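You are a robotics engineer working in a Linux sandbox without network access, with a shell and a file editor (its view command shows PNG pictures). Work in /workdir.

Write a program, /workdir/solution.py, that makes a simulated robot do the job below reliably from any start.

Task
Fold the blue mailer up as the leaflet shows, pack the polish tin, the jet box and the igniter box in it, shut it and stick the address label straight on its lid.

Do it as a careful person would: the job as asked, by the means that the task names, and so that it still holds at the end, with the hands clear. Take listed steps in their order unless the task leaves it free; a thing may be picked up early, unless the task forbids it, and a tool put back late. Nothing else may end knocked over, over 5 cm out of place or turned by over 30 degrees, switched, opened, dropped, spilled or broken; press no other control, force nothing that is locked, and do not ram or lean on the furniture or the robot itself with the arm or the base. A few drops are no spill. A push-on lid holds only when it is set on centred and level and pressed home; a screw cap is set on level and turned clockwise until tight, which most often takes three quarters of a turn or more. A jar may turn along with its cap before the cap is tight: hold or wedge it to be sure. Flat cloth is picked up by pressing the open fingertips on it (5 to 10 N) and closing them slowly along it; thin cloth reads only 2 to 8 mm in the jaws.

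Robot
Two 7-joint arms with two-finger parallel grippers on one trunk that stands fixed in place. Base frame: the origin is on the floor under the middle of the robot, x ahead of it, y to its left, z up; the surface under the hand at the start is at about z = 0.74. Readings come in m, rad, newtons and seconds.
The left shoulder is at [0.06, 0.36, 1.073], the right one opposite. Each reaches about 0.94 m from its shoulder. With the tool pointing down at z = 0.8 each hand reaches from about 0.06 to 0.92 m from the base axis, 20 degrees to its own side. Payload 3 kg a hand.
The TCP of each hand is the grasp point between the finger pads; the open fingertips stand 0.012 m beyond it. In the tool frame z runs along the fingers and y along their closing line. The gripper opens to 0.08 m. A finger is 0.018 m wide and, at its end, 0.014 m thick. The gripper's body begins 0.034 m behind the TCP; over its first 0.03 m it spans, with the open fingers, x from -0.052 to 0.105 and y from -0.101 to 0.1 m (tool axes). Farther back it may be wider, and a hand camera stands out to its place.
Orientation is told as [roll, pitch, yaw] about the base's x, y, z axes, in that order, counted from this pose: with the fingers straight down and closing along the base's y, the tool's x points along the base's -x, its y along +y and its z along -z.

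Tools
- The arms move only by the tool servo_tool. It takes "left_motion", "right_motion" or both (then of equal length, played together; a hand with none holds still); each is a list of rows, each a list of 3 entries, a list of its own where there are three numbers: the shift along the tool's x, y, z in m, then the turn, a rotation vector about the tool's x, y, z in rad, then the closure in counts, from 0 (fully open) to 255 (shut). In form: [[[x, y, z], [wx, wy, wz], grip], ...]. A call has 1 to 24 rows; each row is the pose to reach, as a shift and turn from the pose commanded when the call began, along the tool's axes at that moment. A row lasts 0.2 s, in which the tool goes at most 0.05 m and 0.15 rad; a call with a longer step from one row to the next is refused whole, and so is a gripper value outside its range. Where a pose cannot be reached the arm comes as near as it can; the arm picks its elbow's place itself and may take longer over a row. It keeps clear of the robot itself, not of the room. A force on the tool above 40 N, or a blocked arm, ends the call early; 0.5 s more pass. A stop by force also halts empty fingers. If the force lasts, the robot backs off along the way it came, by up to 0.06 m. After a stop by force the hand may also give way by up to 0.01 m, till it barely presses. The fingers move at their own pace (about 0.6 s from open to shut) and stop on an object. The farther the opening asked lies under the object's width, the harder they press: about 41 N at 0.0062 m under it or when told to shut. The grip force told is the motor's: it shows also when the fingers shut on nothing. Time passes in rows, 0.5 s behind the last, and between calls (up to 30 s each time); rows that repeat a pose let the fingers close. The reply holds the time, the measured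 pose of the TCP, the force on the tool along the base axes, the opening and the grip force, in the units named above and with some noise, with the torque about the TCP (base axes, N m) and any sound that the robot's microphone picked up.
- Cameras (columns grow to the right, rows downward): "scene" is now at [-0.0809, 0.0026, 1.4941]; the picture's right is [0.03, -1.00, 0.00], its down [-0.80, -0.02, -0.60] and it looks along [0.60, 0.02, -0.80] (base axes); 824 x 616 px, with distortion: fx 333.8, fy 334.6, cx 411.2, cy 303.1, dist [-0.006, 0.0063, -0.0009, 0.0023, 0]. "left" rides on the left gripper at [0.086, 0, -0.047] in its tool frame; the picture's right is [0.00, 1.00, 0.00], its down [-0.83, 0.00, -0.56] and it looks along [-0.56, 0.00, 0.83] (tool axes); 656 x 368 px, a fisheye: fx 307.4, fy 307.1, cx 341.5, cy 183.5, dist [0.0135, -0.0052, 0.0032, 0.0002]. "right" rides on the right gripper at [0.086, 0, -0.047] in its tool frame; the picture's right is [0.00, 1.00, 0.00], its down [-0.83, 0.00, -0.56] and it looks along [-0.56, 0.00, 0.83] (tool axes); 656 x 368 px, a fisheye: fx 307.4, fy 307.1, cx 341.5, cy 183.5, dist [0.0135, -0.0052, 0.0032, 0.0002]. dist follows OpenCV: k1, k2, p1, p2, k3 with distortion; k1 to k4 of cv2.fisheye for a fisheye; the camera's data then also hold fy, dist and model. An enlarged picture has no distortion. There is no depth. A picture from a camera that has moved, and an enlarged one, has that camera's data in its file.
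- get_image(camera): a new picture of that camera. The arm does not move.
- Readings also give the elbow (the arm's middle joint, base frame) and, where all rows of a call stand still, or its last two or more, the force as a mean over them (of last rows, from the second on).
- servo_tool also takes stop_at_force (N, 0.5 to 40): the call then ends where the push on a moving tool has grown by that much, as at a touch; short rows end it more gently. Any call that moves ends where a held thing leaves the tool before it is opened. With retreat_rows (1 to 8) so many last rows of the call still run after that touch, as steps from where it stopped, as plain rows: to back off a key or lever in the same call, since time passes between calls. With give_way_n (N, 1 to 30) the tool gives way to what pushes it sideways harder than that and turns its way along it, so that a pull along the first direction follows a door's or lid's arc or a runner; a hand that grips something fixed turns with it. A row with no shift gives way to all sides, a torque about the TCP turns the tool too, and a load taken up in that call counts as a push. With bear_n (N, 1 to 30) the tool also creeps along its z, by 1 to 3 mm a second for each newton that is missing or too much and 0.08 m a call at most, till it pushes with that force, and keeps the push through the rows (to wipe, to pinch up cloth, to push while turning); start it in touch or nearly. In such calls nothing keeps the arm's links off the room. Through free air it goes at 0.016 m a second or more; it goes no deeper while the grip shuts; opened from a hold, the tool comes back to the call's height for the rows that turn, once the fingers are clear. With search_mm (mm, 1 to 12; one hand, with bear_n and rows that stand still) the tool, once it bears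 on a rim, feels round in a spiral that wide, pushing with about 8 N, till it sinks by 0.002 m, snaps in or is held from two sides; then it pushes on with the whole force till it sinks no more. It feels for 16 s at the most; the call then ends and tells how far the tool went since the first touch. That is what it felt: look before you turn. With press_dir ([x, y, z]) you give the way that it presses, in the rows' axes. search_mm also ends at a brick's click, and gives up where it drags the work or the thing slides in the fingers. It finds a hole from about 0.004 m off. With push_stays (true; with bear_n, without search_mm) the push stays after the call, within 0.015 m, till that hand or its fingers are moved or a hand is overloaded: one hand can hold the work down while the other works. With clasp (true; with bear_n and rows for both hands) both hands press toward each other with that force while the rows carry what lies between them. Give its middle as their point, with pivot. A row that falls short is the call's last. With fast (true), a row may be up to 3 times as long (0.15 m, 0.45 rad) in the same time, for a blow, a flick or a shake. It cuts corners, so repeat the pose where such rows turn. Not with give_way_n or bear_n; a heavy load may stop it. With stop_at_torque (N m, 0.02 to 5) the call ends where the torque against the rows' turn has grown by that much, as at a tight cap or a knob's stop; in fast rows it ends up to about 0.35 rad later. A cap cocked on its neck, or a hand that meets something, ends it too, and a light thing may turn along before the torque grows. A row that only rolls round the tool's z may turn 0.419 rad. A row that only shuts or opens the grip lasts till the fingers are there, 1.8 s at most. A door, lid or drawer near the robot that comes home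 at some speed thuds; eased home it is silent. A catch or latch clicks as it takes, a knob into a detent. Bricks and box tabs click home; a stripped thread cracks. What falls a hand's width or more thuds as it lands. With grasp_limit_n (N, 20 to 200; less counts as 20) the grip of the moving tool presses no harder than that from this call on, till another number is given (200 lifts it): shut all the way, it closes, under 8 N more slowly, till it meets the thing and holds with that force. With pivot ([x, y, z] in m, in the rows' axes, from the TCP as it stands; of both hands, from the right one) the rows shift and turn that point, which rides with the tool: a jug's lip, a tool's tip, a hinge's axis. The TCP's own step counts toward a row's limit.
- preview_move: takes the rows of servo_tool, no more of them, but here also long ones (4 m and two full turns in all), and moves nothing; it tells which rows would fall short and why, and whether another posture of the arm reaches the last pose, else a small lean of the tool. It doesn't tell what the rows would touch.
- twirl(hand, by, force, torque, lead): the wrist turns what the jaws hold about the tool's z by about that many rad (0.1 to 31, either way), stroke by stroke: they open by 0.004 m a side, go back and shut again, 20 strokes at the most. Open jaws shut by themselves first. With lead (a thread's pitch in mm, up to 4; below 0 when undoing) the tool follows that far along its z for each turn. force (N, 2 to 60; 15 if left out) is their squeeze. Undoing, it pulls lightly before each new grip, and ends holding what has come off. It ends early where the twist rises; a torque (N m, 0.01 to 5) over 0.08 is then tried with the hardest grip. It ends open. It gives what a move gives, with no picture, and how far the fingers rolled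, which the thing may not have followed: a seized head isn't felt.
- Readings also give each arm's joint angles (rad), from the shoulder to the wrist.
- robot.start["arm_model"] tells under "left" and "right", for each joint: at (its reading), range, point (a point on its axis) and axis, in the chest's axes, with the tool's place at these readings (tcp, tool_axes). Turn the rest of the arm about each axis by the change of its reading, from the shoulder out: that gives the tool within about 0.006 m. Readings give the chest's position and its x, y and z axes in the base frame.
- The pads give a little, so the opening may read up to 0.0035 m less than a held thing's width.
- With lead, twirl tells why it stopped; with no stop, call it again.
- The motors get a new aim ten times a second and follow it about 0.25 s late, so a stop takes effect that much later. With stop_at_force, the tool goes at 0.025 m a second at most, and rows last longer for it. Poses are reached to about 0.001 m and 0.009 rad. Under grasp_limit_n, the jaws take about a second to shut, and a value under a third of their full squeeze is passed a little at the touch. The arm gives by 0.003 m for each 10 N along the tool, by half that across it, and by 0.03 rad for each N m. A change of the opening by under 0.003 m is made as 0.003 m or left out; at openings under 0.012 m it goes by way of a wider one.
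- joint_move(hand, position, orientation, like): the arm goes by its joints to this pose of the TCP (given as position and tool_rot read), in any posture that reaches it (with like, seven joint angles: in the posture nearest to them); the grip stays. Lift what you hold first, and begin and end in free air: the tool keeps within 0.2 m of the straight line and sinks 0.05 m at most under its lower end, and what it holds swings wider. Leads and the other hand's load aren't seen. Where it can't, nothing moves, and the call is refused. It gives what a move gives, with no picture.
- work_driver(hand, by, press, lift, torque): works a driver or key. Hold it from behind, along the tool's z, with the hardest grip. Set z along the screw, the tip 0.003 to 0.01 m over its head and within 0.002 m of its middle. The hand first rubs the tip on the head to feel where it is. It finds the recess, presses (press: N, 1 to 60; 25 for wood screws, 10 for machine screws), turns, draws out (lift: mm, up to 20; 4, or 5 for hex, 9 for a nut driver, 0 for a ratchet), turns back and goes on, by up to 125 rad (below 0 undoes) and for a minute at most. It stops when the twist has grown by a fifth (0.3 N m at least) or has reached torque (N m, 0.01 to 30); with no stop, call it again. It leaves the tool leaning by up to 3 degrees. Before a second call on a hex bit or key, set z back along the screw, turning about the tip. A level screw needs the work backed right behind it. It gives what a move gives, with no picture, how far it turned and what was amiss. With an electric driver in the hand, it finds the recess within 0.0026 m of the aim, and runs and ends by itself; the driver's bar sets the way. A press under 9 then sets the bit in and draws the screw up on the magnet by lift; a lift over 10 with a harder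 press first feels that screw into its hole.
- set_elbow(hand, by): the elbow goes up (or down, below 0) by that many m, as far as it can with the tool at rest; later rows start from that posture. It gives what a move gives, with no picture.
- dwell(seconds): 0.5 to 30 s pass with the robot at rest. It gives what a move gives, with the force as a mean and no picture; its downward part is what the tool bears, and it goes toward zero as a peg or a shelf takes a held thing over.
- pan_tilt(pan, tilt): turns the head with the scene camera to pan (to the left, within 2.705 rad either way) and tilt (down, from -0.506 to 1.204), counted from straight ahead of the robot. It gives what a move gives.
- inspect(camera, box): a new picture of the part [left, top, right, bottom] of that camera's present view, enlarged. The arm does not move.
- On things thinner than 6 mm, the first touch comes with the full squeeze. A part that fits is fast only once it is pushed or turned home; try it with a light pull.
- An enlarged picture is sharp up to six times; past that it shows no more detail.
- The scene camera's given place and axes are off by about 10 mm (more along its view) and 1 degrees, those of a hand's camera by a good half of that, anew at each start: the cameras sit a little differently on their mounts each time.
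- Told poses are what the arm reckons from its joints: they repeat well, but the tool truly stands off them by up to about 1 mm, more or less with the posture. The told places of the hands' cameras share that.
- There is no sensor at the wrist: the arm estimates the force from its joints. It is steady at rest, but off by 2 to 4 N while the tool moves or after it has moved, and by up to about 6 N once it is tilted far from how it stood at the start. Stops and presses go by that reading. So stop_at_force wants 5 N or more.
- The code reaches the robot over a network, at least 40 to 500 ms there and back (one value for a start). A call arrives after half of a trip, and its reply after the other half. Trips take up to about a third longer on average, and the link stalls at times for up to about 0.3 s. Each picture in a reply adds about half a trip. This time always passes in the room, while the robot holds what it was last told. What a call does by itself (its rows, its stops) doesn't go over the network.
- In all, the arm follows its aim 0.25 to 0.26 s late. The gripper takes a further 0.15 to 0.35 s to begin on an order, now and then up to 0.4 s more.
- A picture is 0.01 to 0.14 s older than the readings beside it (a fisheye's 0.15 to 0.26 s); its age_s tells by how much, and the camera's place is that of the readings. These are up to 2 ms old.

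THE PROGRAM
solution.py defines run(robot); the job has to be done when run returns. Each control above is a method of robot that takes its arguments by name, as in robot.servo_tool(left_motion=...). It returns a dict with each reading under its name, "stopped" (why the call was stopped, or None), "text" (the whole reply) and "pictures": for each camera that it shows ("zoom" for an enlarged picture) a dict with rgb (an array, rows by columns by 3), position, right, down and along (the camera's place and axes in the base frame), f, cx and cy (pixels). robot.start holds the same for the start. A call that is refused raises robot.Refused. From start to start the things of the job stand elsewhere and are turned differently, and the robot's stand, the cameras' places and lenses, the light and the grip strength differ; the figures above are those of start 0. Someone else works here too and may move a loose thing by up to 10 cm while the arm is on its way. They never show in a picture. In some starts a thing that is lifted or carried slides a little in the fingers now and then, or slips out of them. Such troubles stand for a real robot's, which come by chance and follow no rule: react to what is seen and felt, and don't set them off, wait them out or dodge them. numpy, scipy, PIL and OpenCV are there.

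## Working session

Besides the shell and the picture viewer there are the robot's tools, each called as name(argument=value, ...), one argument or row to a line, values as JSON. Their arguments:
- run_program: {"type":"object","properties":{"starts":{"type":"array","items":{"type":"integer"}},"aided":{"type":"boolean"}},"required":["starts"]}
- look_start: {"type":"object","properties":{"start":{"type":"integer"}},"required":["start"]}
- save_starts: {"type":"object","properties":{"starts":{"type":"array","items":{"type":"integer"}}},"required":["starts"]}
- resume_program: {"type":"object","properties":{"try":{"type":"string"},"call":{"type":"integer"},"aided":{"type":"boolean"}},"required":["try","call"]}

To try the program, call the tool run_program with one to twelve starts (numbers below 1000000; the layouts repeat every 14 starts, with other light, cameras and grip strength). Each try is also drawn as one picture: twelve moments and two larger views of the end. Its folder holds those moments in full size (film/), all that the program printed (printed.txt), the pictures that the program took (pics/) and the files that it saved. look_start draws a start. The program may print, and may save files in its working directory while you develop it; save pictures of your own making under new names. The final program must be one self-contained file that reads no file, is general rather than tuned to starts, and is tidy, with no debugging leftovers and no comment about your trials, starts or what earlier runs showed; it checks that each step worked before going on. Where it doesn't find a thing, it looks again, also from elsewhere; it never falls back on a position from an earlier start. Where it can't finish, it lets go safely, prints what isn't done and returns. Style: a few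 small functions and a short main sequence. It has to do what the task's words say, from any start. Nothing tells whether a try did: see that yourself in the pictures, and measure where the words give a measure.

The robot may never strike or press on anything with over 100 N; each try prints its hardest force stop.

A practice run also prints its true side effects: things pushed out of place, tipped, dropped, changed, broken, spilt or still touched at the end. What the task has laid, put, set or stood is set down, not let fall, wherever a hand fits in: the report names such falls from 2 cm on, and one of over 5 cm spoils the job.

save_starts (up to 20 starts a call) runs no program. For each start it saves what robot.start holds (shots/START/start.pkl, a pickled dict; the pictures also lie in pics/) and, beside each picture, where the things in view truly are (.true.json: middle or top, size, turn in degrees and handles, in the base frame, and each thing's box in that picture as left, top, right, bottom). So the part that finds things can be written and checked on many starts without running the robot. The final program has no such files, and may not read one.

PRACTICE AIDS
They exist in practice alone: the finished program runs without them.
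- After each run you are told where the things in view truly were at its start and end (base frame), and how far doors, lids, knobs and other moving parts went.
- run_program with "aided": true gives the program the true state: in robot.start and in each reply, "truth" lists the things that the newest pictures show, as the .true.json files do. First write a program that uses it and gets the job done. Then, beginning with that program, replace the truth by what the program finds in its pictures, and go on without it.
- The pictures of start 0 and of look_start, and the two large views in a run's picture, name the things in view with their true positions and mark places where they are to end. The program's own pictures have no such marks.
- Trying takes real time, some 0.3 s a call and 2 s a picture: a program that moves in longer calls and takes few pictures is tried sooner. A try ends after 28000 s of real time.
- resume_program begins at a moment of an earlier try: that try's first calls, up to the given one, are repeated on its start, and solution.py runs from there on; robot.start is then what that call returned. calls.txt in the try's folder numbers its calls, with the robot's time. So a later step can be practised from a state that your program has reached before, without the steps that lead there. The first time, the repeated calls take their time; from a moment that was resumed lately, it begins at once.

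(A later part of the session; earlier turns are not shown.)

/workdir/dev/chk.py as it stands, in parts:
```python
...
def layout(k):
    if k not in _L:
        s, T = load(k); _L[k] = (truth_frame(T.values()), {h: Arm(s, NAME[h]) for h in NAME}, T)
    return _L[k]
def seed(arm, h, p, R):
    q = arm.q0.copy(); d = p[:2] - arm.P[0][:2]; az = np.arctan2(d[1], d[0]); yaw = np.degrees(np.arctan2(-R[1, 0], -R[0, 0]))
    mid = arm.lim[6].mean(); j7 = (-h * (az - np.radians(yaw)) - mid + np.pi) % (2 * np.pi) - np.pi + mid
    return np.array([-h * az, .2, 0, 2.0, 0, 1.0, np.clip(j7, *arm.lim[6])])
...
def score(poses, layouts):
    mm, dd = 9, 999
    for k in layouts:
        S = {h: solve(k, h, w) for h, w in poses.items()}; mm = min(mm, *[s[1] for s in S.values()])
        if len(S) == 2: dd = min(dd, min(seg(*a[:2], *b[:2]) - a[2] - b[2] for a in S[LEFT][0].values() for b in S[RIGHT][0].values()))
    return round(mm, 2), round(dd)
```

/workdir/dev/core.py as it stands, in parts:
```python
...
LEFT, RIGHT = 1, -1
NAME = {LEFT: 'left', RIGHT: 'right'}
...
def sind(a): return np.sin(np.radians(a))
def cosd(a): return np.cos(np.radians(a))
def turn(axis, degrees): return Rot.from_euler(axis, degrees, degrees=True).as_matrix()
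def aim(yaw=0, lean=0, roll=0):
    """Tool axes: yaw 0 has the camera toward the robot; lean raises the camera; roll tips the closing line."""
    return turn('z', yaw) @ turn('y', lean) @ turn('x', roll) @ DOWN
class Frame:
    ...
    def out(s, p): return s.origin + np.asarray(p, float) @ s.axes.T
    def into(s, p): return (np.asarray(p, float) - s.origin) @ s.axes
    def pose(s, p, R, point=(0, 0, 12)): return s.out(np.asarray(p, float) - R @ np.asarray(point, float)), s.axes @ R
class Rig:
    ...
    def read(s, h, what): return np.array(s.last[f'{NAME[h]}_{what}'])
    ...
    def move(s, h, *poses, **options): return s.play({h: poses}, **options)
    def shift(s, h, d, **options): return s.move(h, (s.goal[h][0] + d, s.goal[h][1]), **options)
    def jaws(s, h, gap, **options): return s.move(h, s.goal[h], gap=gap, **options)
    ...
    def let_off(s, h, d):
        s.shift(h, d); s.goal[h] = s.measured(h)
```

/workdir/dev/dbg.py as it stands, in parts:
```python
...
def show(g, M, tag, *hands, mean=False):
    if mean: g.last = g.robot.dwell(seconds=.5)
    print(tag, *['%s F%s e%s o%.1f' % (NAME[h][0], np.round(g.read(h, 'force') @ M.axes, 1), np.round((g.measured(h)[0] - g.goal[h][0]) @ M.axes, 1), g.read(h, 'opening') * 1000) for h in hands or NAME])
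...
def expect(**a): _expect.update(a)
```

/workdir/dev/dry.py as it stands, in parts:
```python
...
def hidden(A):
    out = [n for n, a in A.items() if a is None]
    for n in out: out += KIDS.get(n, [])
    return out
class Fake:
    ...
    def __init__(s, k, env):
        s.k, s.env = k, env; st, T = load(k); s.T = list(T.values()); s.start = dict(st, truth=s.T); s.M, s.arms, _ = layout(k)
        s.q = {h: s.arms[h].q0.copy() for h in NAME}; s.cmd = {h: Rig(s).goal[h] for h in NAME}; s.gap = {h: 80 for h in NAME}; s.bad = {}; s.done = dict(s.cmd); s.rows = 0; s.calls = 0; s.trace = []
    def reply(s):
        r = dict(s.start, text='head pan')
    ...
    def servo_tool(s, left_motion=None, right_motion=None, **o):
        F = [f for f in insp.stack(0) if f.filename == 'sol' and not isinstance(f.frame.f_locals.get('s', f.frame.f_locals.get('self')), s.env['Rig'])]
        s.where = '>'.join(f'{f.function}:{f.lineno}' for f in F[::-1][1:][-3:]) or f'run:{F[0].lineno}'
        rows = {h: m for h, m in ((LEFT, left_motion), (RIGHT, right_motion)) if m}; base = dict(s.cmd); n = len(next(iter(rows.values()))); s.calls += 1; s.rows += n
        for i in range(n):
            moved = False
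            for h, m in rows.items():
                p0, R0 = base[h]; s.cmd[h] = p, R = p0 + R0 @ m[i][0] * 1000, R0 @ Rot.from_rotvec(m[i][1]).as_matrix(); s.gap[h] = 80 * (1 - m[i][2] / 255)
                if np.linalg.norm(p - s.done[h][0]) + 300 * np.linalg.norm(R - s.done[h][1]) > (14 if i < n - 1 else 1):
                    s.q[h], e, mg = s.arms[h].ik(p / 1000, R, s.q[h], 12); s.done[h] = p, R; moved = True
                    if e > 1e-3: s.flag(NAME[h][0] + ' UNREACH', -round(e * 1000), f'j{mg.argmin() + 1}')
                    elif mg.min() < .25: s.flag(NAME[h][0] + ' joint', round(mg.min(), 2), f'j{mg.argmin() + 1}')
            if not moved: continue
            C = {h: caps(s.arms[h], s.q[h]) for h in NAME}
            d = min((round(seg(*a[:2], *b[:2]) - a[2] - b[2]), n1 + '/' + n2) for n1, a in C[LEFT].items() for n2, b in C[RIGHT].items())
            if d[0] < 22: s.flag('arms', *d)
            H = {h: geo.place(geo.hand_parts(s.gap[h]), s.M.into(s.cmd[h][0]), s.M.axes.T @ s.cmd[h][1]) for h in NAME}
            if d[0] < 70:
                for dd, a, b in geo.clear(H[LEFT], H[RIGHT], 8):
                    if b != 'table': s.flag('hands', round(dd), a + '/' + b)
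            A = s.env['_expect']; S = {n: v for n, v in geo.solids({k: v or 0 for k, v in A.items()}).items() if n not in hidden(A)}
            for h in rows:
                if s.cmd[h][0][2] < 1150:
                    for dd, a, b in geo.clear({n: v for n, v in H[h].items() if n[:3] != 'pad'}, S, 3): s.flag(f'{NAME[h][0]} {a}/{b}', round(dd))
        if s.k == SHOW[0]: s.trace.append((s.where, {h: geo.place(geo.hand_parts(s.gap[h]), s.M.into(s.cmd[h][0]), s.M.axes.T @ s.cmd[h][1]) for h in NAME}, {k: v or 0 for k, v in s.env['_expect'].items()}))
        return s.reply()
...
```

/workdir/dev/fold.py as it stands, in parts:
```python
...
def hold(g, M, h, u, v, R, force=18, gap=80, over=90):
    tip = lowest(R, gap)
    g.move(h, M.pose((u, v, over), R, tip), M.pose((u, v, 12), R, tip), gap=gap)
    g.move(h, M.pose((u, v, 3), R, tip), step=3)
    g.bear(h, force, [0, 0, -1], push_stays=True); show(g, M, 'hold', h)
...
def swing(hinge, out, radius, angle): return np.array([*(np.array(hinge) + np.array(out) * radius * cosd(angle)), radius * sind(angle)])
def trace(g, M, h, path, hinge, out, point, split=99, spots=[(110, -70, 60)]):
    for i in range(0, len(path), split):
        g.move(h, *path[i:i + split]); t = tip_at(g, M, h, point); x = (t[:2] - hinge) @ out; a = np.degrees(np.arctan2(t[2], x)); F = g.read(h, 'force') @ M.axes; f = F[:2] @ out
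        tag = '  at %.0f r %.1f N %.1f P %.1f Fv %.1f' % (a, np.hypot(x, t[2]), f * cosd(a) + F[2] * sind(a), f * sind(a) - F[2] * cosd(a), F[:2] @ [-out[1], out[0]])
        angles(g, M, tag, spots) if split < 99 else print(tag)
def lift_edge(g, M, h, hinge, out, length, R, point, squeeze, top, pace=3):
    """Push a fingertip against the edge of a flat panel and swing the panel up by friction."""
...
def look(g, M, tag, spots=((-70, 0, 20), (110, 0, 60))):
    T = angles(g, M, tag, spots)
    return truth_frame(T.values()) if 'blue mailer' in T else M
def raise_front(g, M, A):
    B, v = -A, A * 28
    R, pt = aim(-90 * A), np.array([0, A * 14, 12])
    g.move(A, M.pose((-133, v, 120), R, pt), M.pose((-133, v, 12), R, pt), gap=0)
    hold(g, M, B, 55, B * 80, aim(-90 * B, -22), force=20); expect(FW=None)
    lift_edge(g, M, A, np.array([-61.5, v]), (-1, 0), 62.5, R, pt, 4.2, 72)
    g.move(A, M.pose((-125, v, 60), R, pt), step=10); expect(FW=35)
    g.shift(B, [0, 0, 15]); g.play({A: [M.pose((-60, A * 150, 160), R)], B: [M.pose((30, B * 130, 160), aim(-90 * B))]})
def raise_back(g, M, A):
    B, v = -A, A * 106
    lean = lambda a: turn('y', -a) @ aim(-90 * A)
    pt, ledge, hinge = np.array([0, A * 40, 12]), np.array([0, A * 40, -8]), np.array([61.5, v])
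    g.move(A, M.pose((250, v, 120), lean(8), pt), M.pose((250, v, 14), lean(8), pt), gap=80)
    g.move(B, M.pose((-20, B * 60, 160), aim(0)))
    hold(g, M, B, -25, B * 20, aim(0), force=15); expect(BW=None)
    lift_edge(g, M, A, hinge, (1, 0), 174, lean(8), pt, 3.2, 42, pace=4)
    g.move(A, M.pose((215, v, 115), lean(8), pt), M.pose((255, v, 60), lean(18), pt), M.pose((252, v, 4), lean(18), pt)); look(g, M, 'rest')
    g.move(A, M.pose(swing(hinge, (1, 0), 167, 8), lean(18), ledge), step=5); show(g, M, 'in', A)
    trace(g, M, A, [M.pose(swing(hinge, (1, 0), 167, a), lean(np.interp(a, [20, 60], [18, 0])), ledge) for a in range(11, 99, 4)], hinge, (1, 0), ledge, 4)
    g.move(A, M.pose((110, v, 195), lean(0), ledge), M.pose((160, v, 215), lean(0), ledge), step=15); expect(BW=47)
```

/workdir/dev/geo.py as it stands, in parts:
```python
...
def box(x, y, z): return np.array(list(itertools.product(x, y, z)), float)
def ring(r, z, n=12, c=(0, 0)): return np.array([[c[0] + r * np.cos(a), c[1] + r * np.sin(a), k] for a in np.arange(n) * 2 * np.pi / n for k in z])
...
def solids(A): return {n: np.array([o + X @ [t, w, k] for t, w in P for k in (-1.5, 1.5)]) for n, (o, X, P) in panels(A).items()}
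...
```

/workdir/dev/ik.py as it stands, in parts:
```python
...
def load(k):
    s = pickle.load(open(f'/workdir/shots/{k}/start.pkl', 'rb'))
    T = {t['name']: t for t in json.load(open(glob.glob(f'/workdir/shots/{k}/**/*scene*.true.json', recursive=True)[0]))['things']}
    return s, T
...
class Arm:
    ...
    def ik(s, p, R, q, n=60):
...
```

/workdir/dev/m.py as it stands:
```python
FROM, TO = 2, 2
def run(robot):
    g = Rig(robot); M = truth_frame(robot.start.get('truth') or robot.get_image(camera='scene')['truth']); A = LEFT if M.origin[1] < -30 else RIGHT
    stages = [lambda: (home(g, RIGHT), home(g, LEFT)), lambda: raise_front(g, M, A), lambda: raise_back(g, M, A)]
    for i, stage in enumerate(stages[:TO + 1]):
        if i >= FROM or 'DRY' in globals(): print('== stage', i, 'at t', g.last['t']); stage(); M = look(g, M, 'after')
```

resume_program(
  try="046_start0",
  call=15,
  aided=true,
)

```text
start 0: the program ran to its end; ended at 63 s after 31 calls; force stops 5, the hardest at 48 N; side effects: kit box is still touched; picture: runs/048_start0/film.png
truly, at the start (base frame, m): blue mailer middle [0.424, 0.026, 0.741], turned -85.0 degrees; polish tin middle [0.383, 0.353, 0.757], turned -48.0 degrees; blue mailer inside top [0.428, 0.027, 0.743], turned -85.0 degrees; jet box middle [0.42, 0.427, 0.757], turned 4.0 degrees; igniter box middle [0.484, 0.385, 0.757], turned -91.0 degrees; address label middle [0.516, -0.352, 0.815], turned -70.0 degrees; spares board middle [0.492, 0.386, 0.744], turned -87.0 degrees; blue mailer back wall middle [0.517, 0.034, 0.741], turned to -0.0 degrees (shut 90.0, open 0.0); blue mailer right back ear middle [0.526, -0.088, 0.741], turned to 0.0 degrees (shut 90.0, open 0.0); blue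 mailer right outer wall middle [0.435, -0.103, 0.741], turned to 0.0 degrees (shut 90.0, open 0.0); blue mailer right wall top middle [0.438, -0.138, 0.741], turned to 0.0 degrees (shut 90.0, open 0.0); blue mailer right lid wing middle [0.618, -0.069, 0.741], turned to 0.0 degrees (shut 90.0, open 0.0); blue mailer lid middle [0.608, 0.041, 0.741], turned to -0.0 degrees (shut 90.0, open 0.0); blue mailer right inner wall middle [0.44, -0.172, 0.741], turned to 0.0 degrees (shut 90.0, open 0.0); blue mailer front wall middle [0.332, 0.019, 0.741], turned to 0.0 degrees (shut 90.0, open 0.0); blue mailer right front ear middle [0.343, -0.103, 0.741], turned to -0.0 degrees (shut 90.0, open 0.0)
truly, at the end (base frame, m): blue mailer middle [0.403, 0.029, 0.741], turned -86.0 degrees; polish tin middle [0.383, 0.353, 0.757], turned -48.0 degrees; blue mailer inside top [0.407, 0.029, 0.743], turned -86.0 degrees; jet box middle [0.42, 0.427, 0.757], turned 4.0 degrees; igniter box middle [0.484, 0.385, 0.757], turned -91.0 degrees; address label middle [0.516, -0.352, 0.815], turned -70.0 degrees; blue mailer front wall middle [0.315, 0.023, 0.758], turned to 32.8 degrees (shut 90.0, open 0.0); blue mailer back wall middle [0.496, 0.035, 0.741], turned to -0.0 degrees (shut 90.0, open 0.0); blue mailer left outer wall middle [0.394, 0.159, 0.741], turned to -0.0 degrees (shut 90.0, open 0.0); blue mailer left front ear middle [0.308, 0.145, 0.758], turned to 0.0 degrees (shut 90.0, open 0.0); blue mailer left back ear middle [0.486, 0.157, 0.742], turned to 0.1 degrees (shut 90.0, open 0.0); blue mailer right outer wall middle [0.411, -0.101, 0.742], turned to 0.0 degrees (shut 90.0, open 0.0); blue mailer left wall top middle [0.392, 0.193, 0.742], turned to 0.0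 degrees (shut 90.0, open 0.0); blue mailer right front ear middle [0.324, -0.099, 0.758], turned to -0.0 degrees (shut 90.0, open 0.0); blue mailer right back ear middle [0.502, -0.087, 0.742], turned to 0.3 degrees (shut 90.0, open 0.0); blue mailer right wall top middle [0.414, -0.136, 0.742], turned to -0.0 degrees (shut 90.0, open 0.0)
truly, parts that move: blue mailer back wall turns from 90 (shut) to 0 (open) degrees: -0 at the start, -0.1 to -0 on the way, -0 at the end; blue mailer right back ear turns from 90 (shut) to 0 (open) degrees: 0 at the start, 0 to 0.3 on the way, 0.3 at the end; blue mailer right outer wall turns from 90 (shut) to 0 (open) degrees: 0 at the start, 0 to 0 on the way, 0 at the end; blue mailer right wall top turns from 90 (shut) to 0 (open) degrees: 0 at the start, 0 to 0 on the way, -0 at the end; blue mailer right lid wing turns from 90 (shut) to 0 (open) degrees: 0 at the start, -0.1 to 0 on the way, 0 at the end; blue mailer lid turns from 90 (shut) to 0 (open) degrees: -0 at the start, -0 to 0.1 on the way, 0 at the end; blue mailer right inner wall turns from 90 (shut) to 0 (open) degrees: 0 at the start, 0 to 0 on the way, -0 at the end; blue mailer front wall turns from 90 (shut) to 0 (open) degrees: 0 at the start, 0 to 33.6 on the way, 32.8 at the end
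== stage 2 at t 27.1
hold l F[-3.1  2.5 13.1] e[0. 0. 0.] o80.0
OFF right 23.7 0.019
STOPPED stopped in row 9 (right hand): the force on the tool passed its limit at 40 N (the readings are from after the stop); the commanded pose is now the me
in r F[12.2  0.  24.3] e[0. 0. 0.] o78.3
edge found at 7.286687026291531
STOPPED stopped in row 16 (right hand): the force on the tool passed its limit at 40 N (the readings are from after the stop); the commanded pose is now the m
down r F[-0.9 -0.4  6. ] e[0. 0. 0.] o80.0
STOPPED stopped in row 3 (right hand): the force on the tool passed its limit at 46 N (the readings are from after the stop); the commanded pose is now the me
  at 4 r 176.2 N 0.3 P -5.8 Fv -0.9
STOPPED stopped in row 7 (right hand): the force on the tool passed its limit at 40 N (the readings are from after the stop); the commanded pose is now the me
rest [-5.  0.  2.] y0 t0 FW=33.4
STOPPED stopped in row 7 (right hand): the force on the tool passed its limit at 48 N (the readings are from after the stop); the commanded pose is now the me
in r F[-0.  -1.4  2.8] e[0. 0. 0.] o75.7
  at 23 r 166.8 N 0.5 P 1.7 Fv -0.2 [-25.   5.   1.] y-1 t0 FW=32.9 TF=0.6
  at 39 r 165.7 N 2.0 P -0.9 Fv -0.1 [-25.   5.   2.] y-1 t0 FW=32.9
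  at 55 r 166.3 N 0.6 P 0.5 Fv 0.0 [-25.   5.   1.] y-1 t0 FW=32.9
  at 71 r 164.9 N 0.7 P 0.7 Fv 0.0 [-25.   5.   2.] y-1 t0 FW=32.9
  at 87 r 164.5 N 0.6 P 1.8 Fv 0.4 [-25.   5.   2.] y-1 t0 FW=32.8
  at 95 r 164.3 N 0.5 P 1.1 Fv 0.4 [-25.   5.   1.] y-1 t0 FW=32.8
after [-25.   5.   1.] y-1 t0 FW=32.8
```

```bash
cd /workdir; python3 - <<'E'
s=open('dev/fold.py').read()
s=s[:s.index('def raise_back')]+'''def raise_back(g, M, A):
    B, v = -A, A * 102
    lean = lambda a: turn('y', -a) @ aim(-90 * A)
    pt, face, hinge = np.array([0, -A * 14, 12]), np.array([0, -A * 14, 1]), np.array([61.5, v])
    g.move(A, M.pose((250, v, 120), lean(8), pt), M.pose((250, v, 14), lean(8), pt), gap=0)
    g.move(B, M.pose((-20, B * 60, 160), aim(0)))
    hold(g, M, B, -25, B * 20, aim(0), force=15); expect(BW=None)
    lift_edge(g, M, A, hinge, (1, 0), 174, lean(8), pt, 3.2, 44, pace=4)
    g.move(A, M.pose((215, v, 115), lean(8), pt), M.pose((250, v, 60), lean(8), pt), M.pose(swing(hinge, (1, 0), 186, 11), lean(8), face)); look(g, M, 'rest')
    g.move(A, M.pose(swing(hinge, (1, 0), 170, 12), lean(8), face), step=3); show(g, M, 'in', A)
    trace(g, M, A, [M.pose(swing(hinge, (1, 0), 170, a), lean(np.interp(a, [15, 40], [8, 0])), face) for a in range(14, 99, 4)], hinge, (1, 0), face, 4)
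    g.move(A, M.pose((110, v, 175), lean(0), face), M.pose((170, v, 190), lean(0), face), step=15); expect(BW=47)
'''
open('dev/fold.py','w').write(s)
E
./mk dev/fold.py dev/m.py; python3 dev/dry.py 0 6 13 2>&1 | tail -18
```

```text
<lambda>:162>raise_front:142 r joint 0.24 j4 in 0
calls, rows (35, 212)
```

resume_program(
  try="046_start0",
  call=15,
  aided=true,
)

```text
start 0: the program ran to its end; ended at 63 s after 31 calls; force stops 0; side effects: kit box is still touched; picture: runs/049_start0/film.png
truly, at the start (base frame, m): blue mailer middle [0.424, 0.026, 0.741], turned -85.0 degrees; polish tin middle [0.383, 0.353, 0.757], turned -48.0 degrees; blue mailer inside top [0.428, 0.027, 0.743], turned -85.0 degrees; jet box middle [0.42, 0.427, 0.757], turned 4.0 degrees; igniter box middle [0.484, 0.385, 0.757], turned -91.0 degrees; address label middle [0.516, -0.352, 0.815], turned -70.0 degrees; spares board middle [0.492, 0.386, 0.744], turned -87.0 degrees; blue mailer back wall middle [0.517, 0.034, 0.741], turned to -0.0 degrees (shut 90.0, open 0.0); blue mailer right back ear middle [0.526, -0.088, 0.741], turned to 0.0 degrees (shut 90.0, open 0.0); blue mailer right outer wall middle [0.435, -0.103, 0.741], turned to 0.0 degrees (shut 90.0, open 0.0); blue mailer right wall top middle [0.438, -0.138, 0.741], turned to 0.0 degrees (shut 90.0, open 0.0); blue mailer right lid wing middle [0.618, -0.069, 0.741], turned to 0.0 degrees (shut 90.0, open 0.0); blue mailer lid middle [0.608, 0.041, 0.741], turned to -0.0 degrees (shut 90.0, open 0.0); blue mailer right inner wall middle [0.44, -0.172, 0.741], turned to 0.0 degrees (shut 90.0, open 0.0); blue mailer front wall middle [0.332, 0.019, 0.741], turned to 0.0 degrees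 (shut 90.0, open 0.0); blue mailer right front ear middle [0.343, -0.103, 0.741], turned to -0.0 degrees (shut 90.0, open 0.0)
truly, at the end (base frame, m): blue mailer middle [0.427, 0.026, 0.741], turned -85.0 degrees; polish tin middle [0.383, 0.353, 0.757], turned -48.0 degrees; blue mailer inside top [0.431, 0.026, 0.743], turned -85.0 degrees; jet box middle [0.42, 0.427, 0.757], turned 4.0 degrees; igniter box middle [0.484, 0.385, 0.757], turned -91.0 degrees; address label middle [0.516, -0.352, 0.815], turned -70.0 degrees; blue mailer front wall middle [0.34, 0.018, 0.759], turned to 33.6 degrees (shut 90.0, open 0.0); blue mailer left outer wall middle [0.416, 0.155, 0.741], turned to 0.0 degrees (shut 90.0, open 0.0); blue mailer back wall middle [0.52, 0.034, 0.746], turned to 8.0 degrees (shut 90.0, open 0.0); blue mailer left front ear middle [0.33, 0.14, 0.758], turned to 0.0 degrees (shut 90.0, open 0.0); blue mailer left wall top middle [0.413, 0.19, 0.742], turned to -0.0 degrees (shut 90.0, open 0.0); blue mailer right outer wall middle [0.439, -0.104, 0.741], turned to 0.0 degrees (shut 90.0, open 0.0); blue mailer right front ear middle [0.352, -0.104, 0.758], turned to 0.0 degrees (shut 90.0, open 0.0); blue mailer left back ear middle [0.508, 0.156, 0.746], turned to 0.1 degrees (shut 90.0, open 0.0); blue mailer right lid wing middle [0.621, -0.068, 0.757], turned to 1.0 degrees (shut 90.0, open 0.0); blue mailer left inner wall middle [0.41, 0.224, 0.742], turned to -0.0 degrees (shut 90.0, open 0.0)
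truly, parts that move: blue mailer back wall turns from 90 (shut) to 0 (open) degrees: -0 at the start, -0 to 34.8 on the way, 8 at the end; blue mailer right back ear turns from 90 (shut) to 0 (open) degrees: 0 at the start, 0 to 0 on the way, 0 at the end; blue mailer right outer wall turns from 90 (shut) to 0 (open) degrees: 0 at the start, 0 to 0 on the way, 0 at the end; blue mailer right wall top turns from 90 (shut) to 0 (open) degrees: 0 at the start, 0 to 0 on the way, -0 at the end; blue mailer right lid wing turns from 90 (shut) to 0 (open) degrees: 0 at the start, 0 to 5.6 on the way, 1 at the end; blue mailer lid turns from 90 (shut) to 0 (open) degrees: -0 at the start, -1.9 to 14.1 on the way, -1.9 at the end; blue mailer right inner wall turns from 90 (shut) to 0 (open) degrees: 0 at the start, 0 to 0 on the way, -0 at the end; blue mailer front wall turns from 90 (shut) to 0 (open) degrees: 0 at the start, 0 to 33.6 on the way, 33.6 at the end
== stage 2 at t 27.1
hold l F[-4.   3.3 13.8] e[0. 0. 0.] o80.0
in r F[ 6.9 -1.2  0.1] e[ 2.1 -0.4  2. ] o0.0
edge found at -2.8913653045900958
down r F[ 6.8 -2.1  4.9] e[ 3.  -0.4  5.4] o0.0
  at 44 r 173.1 N 4.5 P 2.7 Fv -4.1
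rest [-1.  0.  1.] y0 t0 BW=8.0 FW=33.6 lid=-1.9 RLW=1.1
in r F[ 2.1 -0.5 -0.4] e[0.1 1.1 1.6] o0.0
  at 26 r 170.1 N 1.0 P 0.7 Fv -0.5 [-1.  0.  1.] y0 t0 BW=8.0 FW=33.6 lid=-1.9 RLW=1.1
  at 42 r 170.5 N 0.6 P -0.3 Fv 0.1 [-1.  0.  1.] y0 t0 BW=8.0 FW=33.6 lid=-1.9 RLW=1.1
  at 58 r 170.7 N 1.0 P 0.3 Fv -0.5 [-1.  0.  1.] y0 t0 BW=8.0 FW=33.6 RLW=1.1
  at 74 r 170.8 N 0.2 P 1.0 Fv 0.2 [-1.  0.  1.] y0 t0 BW=8.0 FW=33.6 RLW=1.0
  at 90 r 170.7 N 0.2 P 1.5 Fv -0.5 [-1.  0.  1.] y0 t0 BW=8.0 FW=33.6
  at 98 r 170.6 N -0.2 P 2.2 Fv 0.1 [-1.  0.  1.] y0 t0 BW=8.0 FW=33.6
after [-1.  0.  1.] y0 t0 BW=8.0 FW=33.6 RLW=1.0
```

```bash
cd /workdir
python3 - <<'E'
s=open('dev/fold.py').read()
s=s[:s.index('def raise_front')]+'''def raise_front(g, M, A):
    B, v = -A, A * 40
    R, pt = aim(-90 * A), np.array([0, A * 14, 12])
    g.move(A, M.pose((-133, v, 120), R, pt), M.pose((-133, v, 12), R, pt), gap=0)
    hold(g, M, B, 55, B * 68, aim(-90 * B, -22), force=20); expect(FW=None)
    lift_edge(g, M, A, np.array([-61.5, v]), (-1, 0), 62.5, R, pt, 4.2, 72)
    g.move(A, M.pose((-125, v, 60), R, pt), step=10); expect(FW=35)
def pinch_front(g, M, h, v, rest=34):
    """Take the leaning front wall between half open jaws, set it upright and grip it."""
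    R, edge = aim(-90 * h), swing((-61.5, v), (-1, 0), 62.5, rest)
    start = edge + [8, 0, -12]; expect(FW=None)
    g.move(h, M.pose(start + [0, 0, 45], R), M.pose(start + [0, 0, 45], R), gap=40)
    g.move(h, M.pose(start, R), M.pose(start + [11, 0, 0], R), M.pose((-76, v, 38), R), M.pose((-61.5, v, 42), R), step=8)
    g.jaws(h, 0); show(g, M, 'pinched')
def crease_back(g, M, A):
    B, v = -A, A * 40
    pinch_front(g, M, A, v); look(g, M, 'pinch')
    g.shift(B, [0, 0, 15]); g.move(B, M.pose((60, B * 150, 140), aim(-90 * B, -22)), M.pose((110, B * 130, 140), aim(-180 * B, -24)), gap=0)
    hold(g, M, B, 85, B * 55, aim(-180 * B, -24), force=18, gap=0, over=60)
    def base_at(a): return M.pose(swing((61.5, v), (-1, 0), 123, a) + [0, 0, 1.5], turn('y', a / 5) @ aim(-90 * A), (0, 0, 52.5))
    for a in range(20, 81, 20):
        g.move(A, *[base_at(k) for k in range(a - 15, a + 1, 5)]); show(g, M, a); look(g, M, '   ', [(0, 0, 60)])
    g.move(A, *[base_at(k) for k in range(75, 34, -8)]); g.shift(B, M.axes @ [10, 0, 25]); g.move(B, M.pose((130, B * 270, 130), aim(-180 * B)))
    g.move(A, *[base_at(k) for k in range(30, -1, -6)]); show(g, M, 'down'); expect(BW=40)
    g.move(A, M.pose((-75, v, 38), aim(-90 * A)), gap=40); g.move(A, M.pose((-95, v, 32), aim(-90 * A)), M.pose((-100, v, 100), aim(-90 * A)), step=15); expect(FW=46)
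'''
open('dev/fold.py','w').write(s)
E
sed -i 's/^FROM, TO = .*/FROM, TO = 1, 2/; s/raise_back/crease_back/' dev/m.py; ./mk dev/fold.py dev/m.py; python3 dev/dry.py 2>&1 | tail -18
```

```text
<lambda>:167>raise_front:142 r joint 0.23 j4 in 0
<lambda>:167>crease_back:156 arms 17 w/l6 in 4,11,0,1,13
<lambda>:167>crease_back:160 arms -32 hand/w in 8,4,10,11,1,13,0
<lambda>:167>crease_back:161 arms -31 hand/w in 8,4,10,11,1,13,0
<lambda>:167>crease_back:155>pinch_front:151 arms 18 w/l6 in 4,11,1
<lambda>:167>crease_back:160 hands 1 body/knob in 1,8,11
<lambda>:167>crease_back:161 hands 3 body/knob in 1,8,11
<lambda>:167>raise_front:143>hold:112 r joint 0.21 j4 in 8
<lambda>:167>crease_back:156 r joint 0.23 j4 in 8
calls, rows (31, 180)
```

```bash
cd /workdir; cat > /tmp/t.py <<'E'
exec(open('/workdir/dev/chk.py').read())
def swing(hinge, out, radius, angle): return np.array([*(np.array(hinge) + np.array(out) * radius * cosd(angle)), radius * sind(angle)])
for vA,lA,k,vB,rB in [(60,-20,5,60,0),(60,-20,99,60,0),(70,-22,99,70,0),(60,-20,99,60,12),(50,-22,99,60,15)]:
  res=[]
  for a in (0,50,80):
    worst=(9,999)
    for A,Ls in ((RIGHT,(0,4,10,13)),(LEFT,(1,8,11))):
        B=-A
        s=score({A:(swing((61.5,A*vA),(-1,0),123,a),turn('y',a/k)@aim(-90*A,lA),(0,0,52.5)),B:((85,B*vB,3),turn('x',-B*rB)@aim(-180*B,-24),(9,0,12))},Ls)
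        worst=(min(worst[0],s[0]),min(worst[1],s[1]))
    res.append((float(worst[0]),worst[1]))
  print(vA,lA,k,vB,rB,res)
print((turn('x',-12)@aim(-180,-24))[:,2])
E
python3 /tmp/t.py
```

```text
60 -20 5 60 0 [(0.48, 71), (0.57, 42), (0.66, 31)]
60 -20 99 60 0 [(0.48, 71), (0.47, 39), (0.62, 31)]
70 -22 99 70 0 [(0.44, 88), (0.45, 61), (0.61, 54)]
60 -20 99 60 12 [(0.36, 81), (0.36, 65), (0.36, 54)]
50 -22 99 60 15 [(0.28, 79), (0.28, 68), (0.28, 55)]
[-0.40673664 -0.18993678 -0.8935823 ]
```

```bash
cd /workdir; python3 - <<'E'
s=open('dev/fold.py').read()
s=s.replace("B, v = -A, A * 40\n    R, pt","B, v = -A, A * 30\n    R, pt").replace("55, B * 68","55, B * 80").replace("B, v = -A, A * 40\n    pinch","B, v = -A, A * 66\n    pinch")
s=s.replace("M.pose((-76, v, 38), R), M.pose((-61.5, v, 42), R)","M.pose((-76, v, 38), aim(-90 * h, -10)), M.pose((-61.5, v, 42), aim(-90 * h, -20))")
s=s.replace("turn('y', a / 5) @ aim(-90 * A), (0, 0, 52.5))","turn('y', a / 5) @ aim(-90 * A, -20), aim(-90 * A, -20).T @ [0, 0, -40.5] + [0, 0, 12])").replace("85, B * 55","85, B * 66")
s=s.replace("g.move(A, M.pose((-75, v, 38), aim(-90 * A)), gap=40)","g.move(A, M.pose((-66, v, 40), aim(-90 * A, -20)), gap=40)").replace("M.pose((110, B * 130, 140)","M.pose((110, B * 150, 140)")
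open('dev/fold.py','w').write(s)
E
./mk dev/fold.py dev/m.py; python3 dev/dry.py 2>&1 | tail -18
```

```text
<lambda>:167>raise_front:142 r joint 0.24 j4 in 0
<lambda>:167>raise_front:143>hold:112 r joint 0.21 j4 in 8
<lambda>:167>crease_back:156 r joint 0.23 j4 in 8
calls, rows (31, 182)
```

resume_program(
  try="031_start0",
  call=2,
  aided=true,
)

```text
start 0: the program ran to its end; ended at 57 s after 40 calls; force stops 0; side effects: none; picture: runs/050_start0/film.png
truly, at the start (base frame, m): blue mailer middle [0.424, 0.026, 0.741], turned -85.0 degrees; polish tin middle [0.383, 0.353, 0.757], turned -48.0 degrees; blue mailer inside top [0.428, 0.027, 0.743], turned -85.0 degrees; jet box middle [0.42, 0.427, 0.757], turned 4.0 degrees; igniter box middle [0.484, 0.385, 0.757], turned -91.0 degrees; address label middle [0.516, -0.352, 0.815], turned -70.0 degrees; spares board middle [0.492, 0.386, 0.744], turned -87.0 degrees; blue mailer back wall middle [0.517, 0.034, 0.741], turned to -0.0 degrees (shut 90.0, open 0.0); blue mailer right back ear middle [0.526, -0.088, 0.741], turned to 0.0 degrees (shut 90.0, open 0.0); blue mailer right outer wall middle [0.435, -0.103, 0.741], turned to 0.0 degrees (shut 90.0, open 0.0); blue mailer right wall top middle [0.438, -0.138, 0.741], turned to 0.0 degrees (shut 90.0, open 0.0); blue mailer right lid wing middle [0.618, -0.069, 0.741], turned to 0.0 degrees (shut 90.0, open 0.0); blue mailer lid middle [0.608, 0.041, 0.741], turned to -0.0 degrees (shut 90.0, open 0.0); blue mailer right inner wall middle [0.44, -0.172, 0.741], turned to 0.0 degrees (shut 90.0, open 0.0); blue mailer front wall middle [0.332, 0.019, 0.741], turned to 0.0 degrees (shut 90.0, open 0.0); blue mailer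 right front ear middle [0.343, -0.103, 0.741], turned to -0.0 degrees (shut 90.0, open 0.0)
truly, at the end (base frame, m): blue mailer middle [0.438, 0.027, 0.742], turned -84.0 degrees; polish tin middle [0.383, 0.353, 0.757], turned -48.0 degrees; blue mailer inside top [0.442, 0.027, 0.743], turned -84.0 degrees; jet box middle [0.42, 0.427, 0.757], turned 4.0 degrees; igniter box middle [0.484, 0.385, 0.757], turned -91.0 degrees; address label middle [0.516, -0.352, 0.815], turned -70.0 degrees; blue mailer right front ear middle [0.371, -0.104, 0.765], turned to 0.0 degrees (shut 90.0, open 0.0); blue mailer front wall middle [0.357, 0.018, 0.766], turned to 50.3 degrees (shut 90.0, open 0.0); spares board middle [0.492, 0.386, 0.744], turned -87.0 degrees; blue mailer right outer wall middle [0.452, -0.102, 0.742], turned to 0.2 degrees (shut 90.0, open 0.0); blue mailer left lid wing middle [0.595, 0.155, 0.802], turned to 0.3 degrees (shut 90.0, open 0.0); blue mailer right wall top middle [0.456, -0.137, 0.742], turned to 0.0 degrees (shut 90.0, open 0.0); blue mailer left back ear middle [0.512, 0.158, 0.756], turned to 0.3 degrees (shut 90.0, open 0.0); blue mailer left inner wall middle [0.416, 0.225, 0.742], turned to -0.0 degrees (shut 90.0, open 0.0); blue mailer right inner wall middle [0.459, -0.171, 0.742], turned to -0.0 degrees (shut 90.0, open 0.0); blue mailer left front ear middle [0.345, 0.14, 0.765], turned to 0.4 degrees (shut 90.0, open 0.0)
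truly, parts that move: blue mailer back wall turns from 90 (shut) to 0 (open) degrees: -0 at the start, -0 to 77.2 on the way, 29 at the end; blue mailer right back ear turns from 90 (shut) to 0 (open) degrees: 0 at the start, 0 to 0.1 on the way, 0.1 at the end; blue mailer right outer wall turns from 90 (shut) to 0 (open) degrees: 0 at the start, 0 to 0.4 on the way, 0.2 at the end; blue mailer right wall top turns from 90 (shut) to 0 (open) degrees: 0 at the start, 0 to 0 on the way, 0 at the end; blue mailer right lid wing turns from 90 (shut) to 0 (open) degrees: 0 at the start, 0 to 0 on the way, 0 at the end; blue mailer lid turns from 90 (shut) to 0 (open) degrees: -0 at the start, -0 to 0.3 on the way, 0.3 at the end; blue mailer right inner wall turns from 90 (shut) to 0 (open) degrees: 0 at the start, 0 to 0 on the way, -0 at the end; blue mailer front wall turns from 90 (shut) to 0 (open) degrees: 0 at the start, 0 to 89.9 on the way, 50.3 at the end
== stage 1 at t 3.7
hold l F[-4.8  1.5 18.4] e[0. 0. 0.] o79.7
in r F[-10.7  -1.    2.5] e[-2.7  0.   1.3] o0.0
edge found at -3.6664291880038604
down r F[-16.4  -3.2  13.7] e[-3.6 -0.   5.4] o0.0
  at 72 r 62.9 N 11.5 P 5.0 Fv 5.9
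after [ 4. -0.  1.] y0 t0 FW=32.1
== stage 2 at t 24.3
pinched l F[ 0.6 -1.6 21.1] e[2.5 0.4 0. ] o79.8 r F[0. 0. 0.] e[0.8 0.7 1.7] o2.9
pinch [0. 0. 1.] y0 t0 FW=89.9
hold l F[-7.9  2.1 18.9] e[0. 0. 0.] o0.0
20 l F[-7.3 -0.9 18.3] e[ 0.4 -0.4  0. ] o0.0 r F[-0.1  1.4 -2.3] e[ 0.8  0.4 -0.7] o2.9
    [ 5. -0. 21.] y0 t19 BW=18.6 FW=74.5 LOW=2.0
40 l F[-6.9 -1.2 18.6] e[ 0.8 -0.5  0.1] o0.0 r F[ 0.8  1.  -3.6] e[ 0.5  0.2 -0.1] o2.9
    [16. -0. 40.] y0 t39 BW=38.2 FW=58.9 LOW=2.0
60 l F[-4.9 -1.3 18. ] e[ 1.1 -0.8  0. ] o0.0 r F[-1.9 -2.5 -0.2] e[ 0.5 -0.6 -0.6] o2.9
    [32. -2. 54.] y0 t58 BW=57.4 FW=44.9 LOW=2.1
80 l F[-3.6 -1.  16.8] e[ 1.8 -0.8 -0.1] o0.0 r F[-3.1 -1.9  0.1] e[ 0.3 -0.4  0.2] o2.9
    [52. -2. 62.] y1 t77 BW=77.2 FW=29.7 LOW=2.0
down l F[-0.7 -1.  -0.5] e[ 0.6  0.3 -7.2] o0.0 r F[ 0.2  1.4 10.2] e[1.2 0.4 1.7] o2.9
after [10.  0.  2.] y1 t0 FW=50.3
```

```bash
cd /workdir
python3 -c "
import json
for k in (0,4):
  for t in json.load(open(f'shots/{k}/pics/000_scene.true.json'))['things']:
    if 'moves' not in t: print({a:b for a,b in t.items() if a!='box'})"
python3 - <<'E'
s=open('dev/dry.py').read()
s=s.replace("""            for h in rows:
                if s.cmd""","""            S.update({n: v for n, v in s.props.items() if n not in hidden(A)})
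            for h in rows:
                if s.cmd""").replace("s.trace = []\n","""s.trace = []; s.props = {}
        for n in ('polish tin', 'jet box', 'igniter box', 'address label'):
            t = T[n]; c = s.M.into(np.array(t['centre']) * 1000); X = turn('z', t['yaw'] - s.M.yaw); a, b = np.array(t['size'][:2]) * 500
            s.props[n] = (geo.ring(27, (-8.5, 8.5)) if 'tin' in n else geo.box((-a, a), (-b, b), (-.3, .3) if 'label' in n else (-8.5, 8.5))) @ X.T + c
        s.props['feeder'] = geo.box((-60, 60), (-13, 105), (-75, 0)) @ X.T + c
""")
open('dev/dry.py','w').write(s)
E
```

```text
{'name': 'blue mailer', 'centre': [0.424, 0.026, 0.741], 'size': [0.196, 0.123, 0.003], 'yaw': -85.0, 'tilt': 0, 'foot_top_z': [0.74, 0.743]}
{'name': 'polish tin', 'centre': [0.383, 0.353, 0.757], 'size': [0.054, 0.054, 0.017], 'yaw': -48.0, 'tilt': 0, 'foot_top_z': [0.749, 0.766]}
{'name': 'blue mailer inside', 'top': [0.428, 0.027, 0.743], 'size': [0.152, 0.096], 'yaw': -85.0}
{'name': 'jet box', 'centre': [0.42, 0.427, 0.757], 'size': [0.056, 0.04, 0.017], 'yaw': 4.0, 'tilt': 0, 'foot_top_z': [0.749, 0.766]}
{'name': 'igniter box', 'centre': [0.484, 0.385, 0.757], 'size': [0.085, 0.032, 0.017], 'yaw': -91.0, 'tilt': 0, 'foot_top_z': [0.749, 0.766]}
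{'name': 'address label', 'centre': [0.516, -0.352, 0.815], 'size': [0.07, 0.095, 0.0], 'yaw': -70.0, 'tilt': 0, 'foot_top_z': [0.814, 0.816]}
{'name': 'spares board', 'centre': [0.492, 0.386, 0.744], 'size': [0.13, 0.25, 0.009], 'yaw': -87.0, 'tilt': 0, 'foot_top_z': [0.74, 0.749]}
{'name': 'blue mailer', 'centre': [0.522, 0.085, 0.742], 'size': [0.196, 0.123, 0.003], 'yaw': -100.0, 'tilt': 0, 'foot_top_z': [0.74, 0.743]}
{'name': 'polish tin', 'centre': [0.49, 0.332, 0.754], 'size': [0.054, 0.054, 0.017], 'yaw': -135.0, 'tilt': 13, 'foot_top_z': [0.738, 0.77]}
{'name': 'blue mailer inside', 'top': [0.526, 0.084, 0.743], 'size': [0.152, 0.096], 'yaw': -100.0}
{'name': 'jet box', 'centre': [0.473, 0.443, 0.757], 'size': [0.056, 0.04, 0.017], 'yaw': -179.0, 'tilt': 0, 'foot_top_z': [0.749, 0.766]}
{'name': 'igniter box', 'centre': [0.573, 0.413, 0.757], 'size': [0.085, 0.032, 0.017], 'yaw': -99.0, 'tilt': 0, 'foot_top_z': [0.749, 0.766]}
{'name': 'address label', 'centre': [0.587, -0.232, 0.815], 'size': [0.07, 0.095, 0.0], 'yaw': -127.0, 'tilt': 0, 'foot_top_z': [0.814, 0.816]}
{'name': 'spares board', 'centre': [0.581, 0.412, 0.744], 'size': [0.13, 0.25, 0.009], 'yaw': -95.0, 'tilt': 0, 'foot_top_z': [0.74, 0.749]}
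```

```bash
cd /workdir; python3 - <<'E'
s=open('dev/fold.py').read()
s=s.replace("g.shift(B, [0, 0, 15]); g.move(B, M.pose((60","g.let_off(B, [0, 0, 20]); g.move(B, M.pose((60").replace("g.shift(B, M.axes @ [10, 0, 25]); g.move(B, M.pose((130","g.let_off(B, M.axes @ [10, 0, 28]); g.move(B, M.pose((130")
s+='''def overfold_back(g, M, A, rest=29):
    B, v = -A, A * 104
    g.move(B, M.pose((0, B * 230, 140), aim(-90 * B)), gap=50); expect(BW=rest)
    hold(g, M, B, -20, B * 205, aim(-90 * B), force=18, gap=50, over=60); expect(BW=None, FW=None)
    R, hinge = aim(-90 * A), np.array([61.5, v])
    at = lambda r, a, up, roll=0: M.pose(swing(hinge, (1, 0), r, a), turn('y', roll) @ R, (0, -A * 14, 12 - up))
    g.move(A, M.pose((0, A * 150, 170), R), M.pose((240, v, 150), R), at(192, rest, 12), gap=0)
    g.move(A, at(173, rest, 12), step=6); show(g, M, 'in')
    path = [at(174, a, np.interp(a, [rest, 80], [12, 9])) for a in range(rest + 5, 90, 6)] + [at(163, a, 0, np.interp(a, [100, 150], [0, 12])) for a in range(95, 152, 7)]
    trace(g, M, A, path, hinge, (1, 0), (0, -A * 14, 12), 7, [(0, 0, 60)])
    for u, z in ((-38, 50), (5, 18), (5, 12)):
        g.move(A, M.pose((u, A * 70, z), turn('y', 12) @ R, (0, -A * 14, 12)), step=10); show(g, M, z); look(g, M, '  ', [(0, -A * 40, 30)])
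    g.move(A, M.pose((30, A * 70, 50), turn('y', 12) @ R), M.pose((185, A * 90, 140), R), step=15); g.move(A, M.pose((185, A * 230, 170), R), M.pose((-60, A * 200, 170), R)); expect(BW=88, FW=46)
def sweep(hinge, start, sense, reach, angle, R, finger, half):
    """Where a fingertip stands that holds an upright flap at this angle."""
    along = turn('z', sense * angle) @ [*start, 0]; push = sense * np.cross([0, 0, 1], along)
    return np.array(hinge) + reach * along - push * (1.5 + np.abs(push @ R[:, :2]) @ half), R, finger
def fold_ears(g, M, h):
    side = NAME[h][0].upper(); expect(**{side + 'FE': None})
    front = lambda a: sweep((-61.5, h * 95, 28), (0, h), -h, 37, a, aim(0, 0, -h * np.interp(a, [90, 150], [0, 10])), (0, 0, 12), (9, 14))
    p, R, f = front(-15)
    g.move(h, M.pose(p + [0, h * 30, 130], R, f), M.pose(p + [0, 0, 60], R, f), gap=0)
    g.move(h, *[M.pose(*front(a)) for a in range(-15, 171, 15)], step=12); show(g, M, 'front ear'); look(g, M, '  ', [(-40, h * 80, 40)])
    p, R, f = front(135)
    g.move(h, M.pose(p + [0, 0, 10], R, f), M.pose(p + [0, 0, 70], R, f), step=20); expect(**{side + 'FE': 88, side + 'BE': None})
    back = lambda a: sweep((61.5, h * 95, 28), (0, h), h, np.interp(a, [0, 90, 140], [46, 44, 36]), a, aim(-h * np.interp(a, [0, 80], [90, 0]), -20, -h * np.interp(a, [100, 150], [0, 10])), (0, h * 30, 12), (9, 7))
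    p, R, f = back(-10)
    g.move(h, M.pose((-10, h * 190, 110), aim(-45 * h), f), M.pose(p + [0, h * 35, 60], R, f), M.pose(p + [0, h * 30, 8], R, f), gap=46)
    for angles in (range(-10, 91, 10), range(100, 181, 10)):
        g.move(h, *[M.pose(*back(a)) for a in angles], step=12); show(g, M, 'back ear'); look(g, M, '  ', [(40, h * 80, 40)])
    p, R, f = back(135)
    g.move(h, M.pose(p + [0, 0, 10], R, f), M.pose(p + [-10, 0, 70], R, f), step=20); expect(**{side + 'BE': 88})
def take_front(g, M, A):
    pinch_front(g, M, A, A * 74, 48); expect(FW=90); g.let_off(-A, [0, 0, 20]); g.shift(-A, [0, 0, 130])
'''
open('dev/fold.py','w').write(s)
s=open('dev/m.py').read()
s=s.replace("crease_back(g, M, A)]","crease_back(g, M, A), lambda: overfold_back(g, M, A), lambda: take_front(g, M, A), lambda: fold_ears(g, M, -A)]")
open('dev/m.py','w').write(s)
E
sed -i 's/^FROM, TO = .*/FROM, TO = 3, 5/' dev/m.py; ./mk dev/fold.py dev/m.py; python3 dev/dry.py 2>&1 | tail -40; python3 -c "
exec(open('dev/core.py').read()); print(aim(0,0,-10)[:,2], aim(0)[:,1], aim(-90)[:,1])"
```

```text
<lambda>:201>fold_ears:193 l body/FW 1  in 0,4,10,13
<lambda>:201>fold_ears:193 l body/LFE 3  in 0,4,10,13
<lambda>:201>fold_ears:193 arms 3 w/l7 in 4,0,1,8,10,11,13
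<lambda>:201>fold_ears:193 l cam/FW -13  in 0,4,10,13
<lambda>:201>fold_ears:193 l block/lid -16  in 0,4,10,13
<lambda>:201>fold_ears:195 arms 5 w/w in 13,0,11,1,4,8,10
<lambda>:201>fold_ears:195 l block/lid -3  in 0,4,10,13
<lambda>:201>fold_ears:195 l cam/FW 0  in 0,4,10,13
<lambda>:201>fold_ears:185 r joint 0.24 j4 in 1
<lambda>:201>fold_ears:191 r block/RLW 2  in 1,8,11
<lambda>:201>fold_ears:191 r cam/address label 0  in 1,8
<lambda>:201>fold_ears:193 r block/RLW -2  in 1,8,11
<lambda>:201>fold_ears:193 r shank+/RFE -8  in 1,8,11
<lambda>:201>fold_ears:193 r body/FW 1  in 1,8,11
<lambda>:201>fold_ears:193 r body/RFE 3  in 1,8,11
<lambda>:201>fold_ears:193 r joint 0.0 j6 in 8,1
<lambda>:201>fold_ears:193 r cam/FW -13  in 1,8,11
<lambda>:201>fold_ears:193 r block/lid -16  in 1,8,11
<lambda>:201>fold_ears:195 r block/lid -3  in 1,8,11
<lambda>:201>fold_ears:195 r cam/FW 0  in 1,8,11
<lambda>:201>overfold_back:167>hold:113 l shank-/polish tin 1  in 4
<lambda>:201>raise_front:143>hold:112 r joint 0.21 j4 in 8
<lambda>:201>crease_back:156 r joint 0.23 j4 in 8
<lambda>:201>overfold_back:166 r joint 0.02 j4 in 8
<lambda>:201>overfold_back:167>hold:112 r UNREACH -23 j4 in 8
<lambda>:201>overfold_back:167>hold:112 r joint 0.02 j4 in 8
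<lambda>:201>overfold_back:167>hold:113 r joint 0.04 j4 in 8
<lambda>:201>take_front:197 r joint 0.01 j4 in 8
<lambda>:201>take_front:197 r UNREACH -39 j4 in 8
<lambda>:201>fold_ears:185 r UNREACH -114 j4 in 8
<lambda>:201>fold_ears:186 r UNREACH -42 j4 in 8
<lambda>:201>fold_ears:186 r joint 0.0 j4 in 8
<lambda>:201>fold_ears:188 r joint 0.11 j4 in 8
<lambda>:201>fold_ears:191 r joint 0.0 j4 in 8
<lambda>:201>fold_ears:193 r UNREACH -21 j6 in 8
<lambda>:201>fold_ears:195 r joint 0.02 j4 in 8
<lambda>:201>fold_ears:195 r UNREACH -20 j4 in 8
<lambda>:201>fold_ears:188 l joint 0.24 j4 in 10
<lambda>:201>fold_ears:193 l joint 0.24 j7 in 10
calls, rows (57, 399)
[ 0.         -0.17364818 -0.98480775] [0. 1. 0.] [1.00000000e+00 2.22044605e-16 0.00000000e+00]
```

```bash
cd /workdir; cat > /tmp/t.py <<'E'
exec(open('/workdir/dev/chk.py').read())
tiles=[]
for k in range(14):
    M,arms,T=layout(k); im=np.full((250,420,3),255,np.uint8); px=lambda P:np.round(np.c_[210-P[:,1]*.36,250-(P[:,0]-190)*.36]).astype(np.int32)
    for n,v in geo.solids({}).items(): cv2.polylines(im,[cv2.convexHull(px(M.out(v)))],True,(200,100,0))
    for n,col in (('polish tin',(0,0,0)),('jet box',(0,150,0)),('igniter box',(0,0,200)),('spares board',(120,120,120)),('address label',(200,0,200))):
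        if n not in T: continue
        t=T[n]; X=turn('z',t['yaw']); a,b=np.array(t['size'][:2])*500; c=np.array(t['centre'])*1000
        cv2.polylines(im,[cv2.convexHull(px((geo.ring(27,(0,)) if 'tin' in n else geo.box((-a,a),(-b,b),(0,)))@X.T+c))],True,col)
    cv2.polylines(im,[cv2.convexHull(px(geo.box((-60,60),(-13,105),(0,))@X.T+c))],True,(0,0,0))
    for h in (1,-1): cv2.circle(im,tuple(px(np.array([[60,h*360.]]))[0].tolist()),int(340*.36),(180,180,180))
    cv2.putText(im,str(k),(5,20),0,.6,(0,0,0)); tiles.append(im)
tiles+=[tiles[0]*0+255]*2
cv2.imwrite('a.png',np.vstack([np.hstack(tiles[i:i+4]) for i in range(0,16,4)]))
M,arms,T=layout(0)
for z in (0,50,120,200):
  print(z,[ (d,float(round(arms[RIGHT].ik(np.array([.06+d/1000,-.36,.752+z/1000]),aim(0),seed(arms[RIGHT],RIGHT,np.array([.06+d/1000,-.36,.75]),aim(0)))[2].min(),2))) for d in (260,290,320,350,380)])
E
python3 /tmp/t.py
```

```text
0 [(260, 0.0), (290, 0.06), (320, 0.14), (350, 0.23), (380, 0.31)]
50 [(260, 0.0), (290, 0.0), (320, 0.09), (350, 0.18), (380, 0.27)]
120 [(260, 0.0), (290, 0.0), (320, 0.06), (350, 0.15), (380, 0.24)]
200 [(260, 0.0), (290, 0.02), (320, 0.11), (350, 0.19), (380, 0.28)]
```

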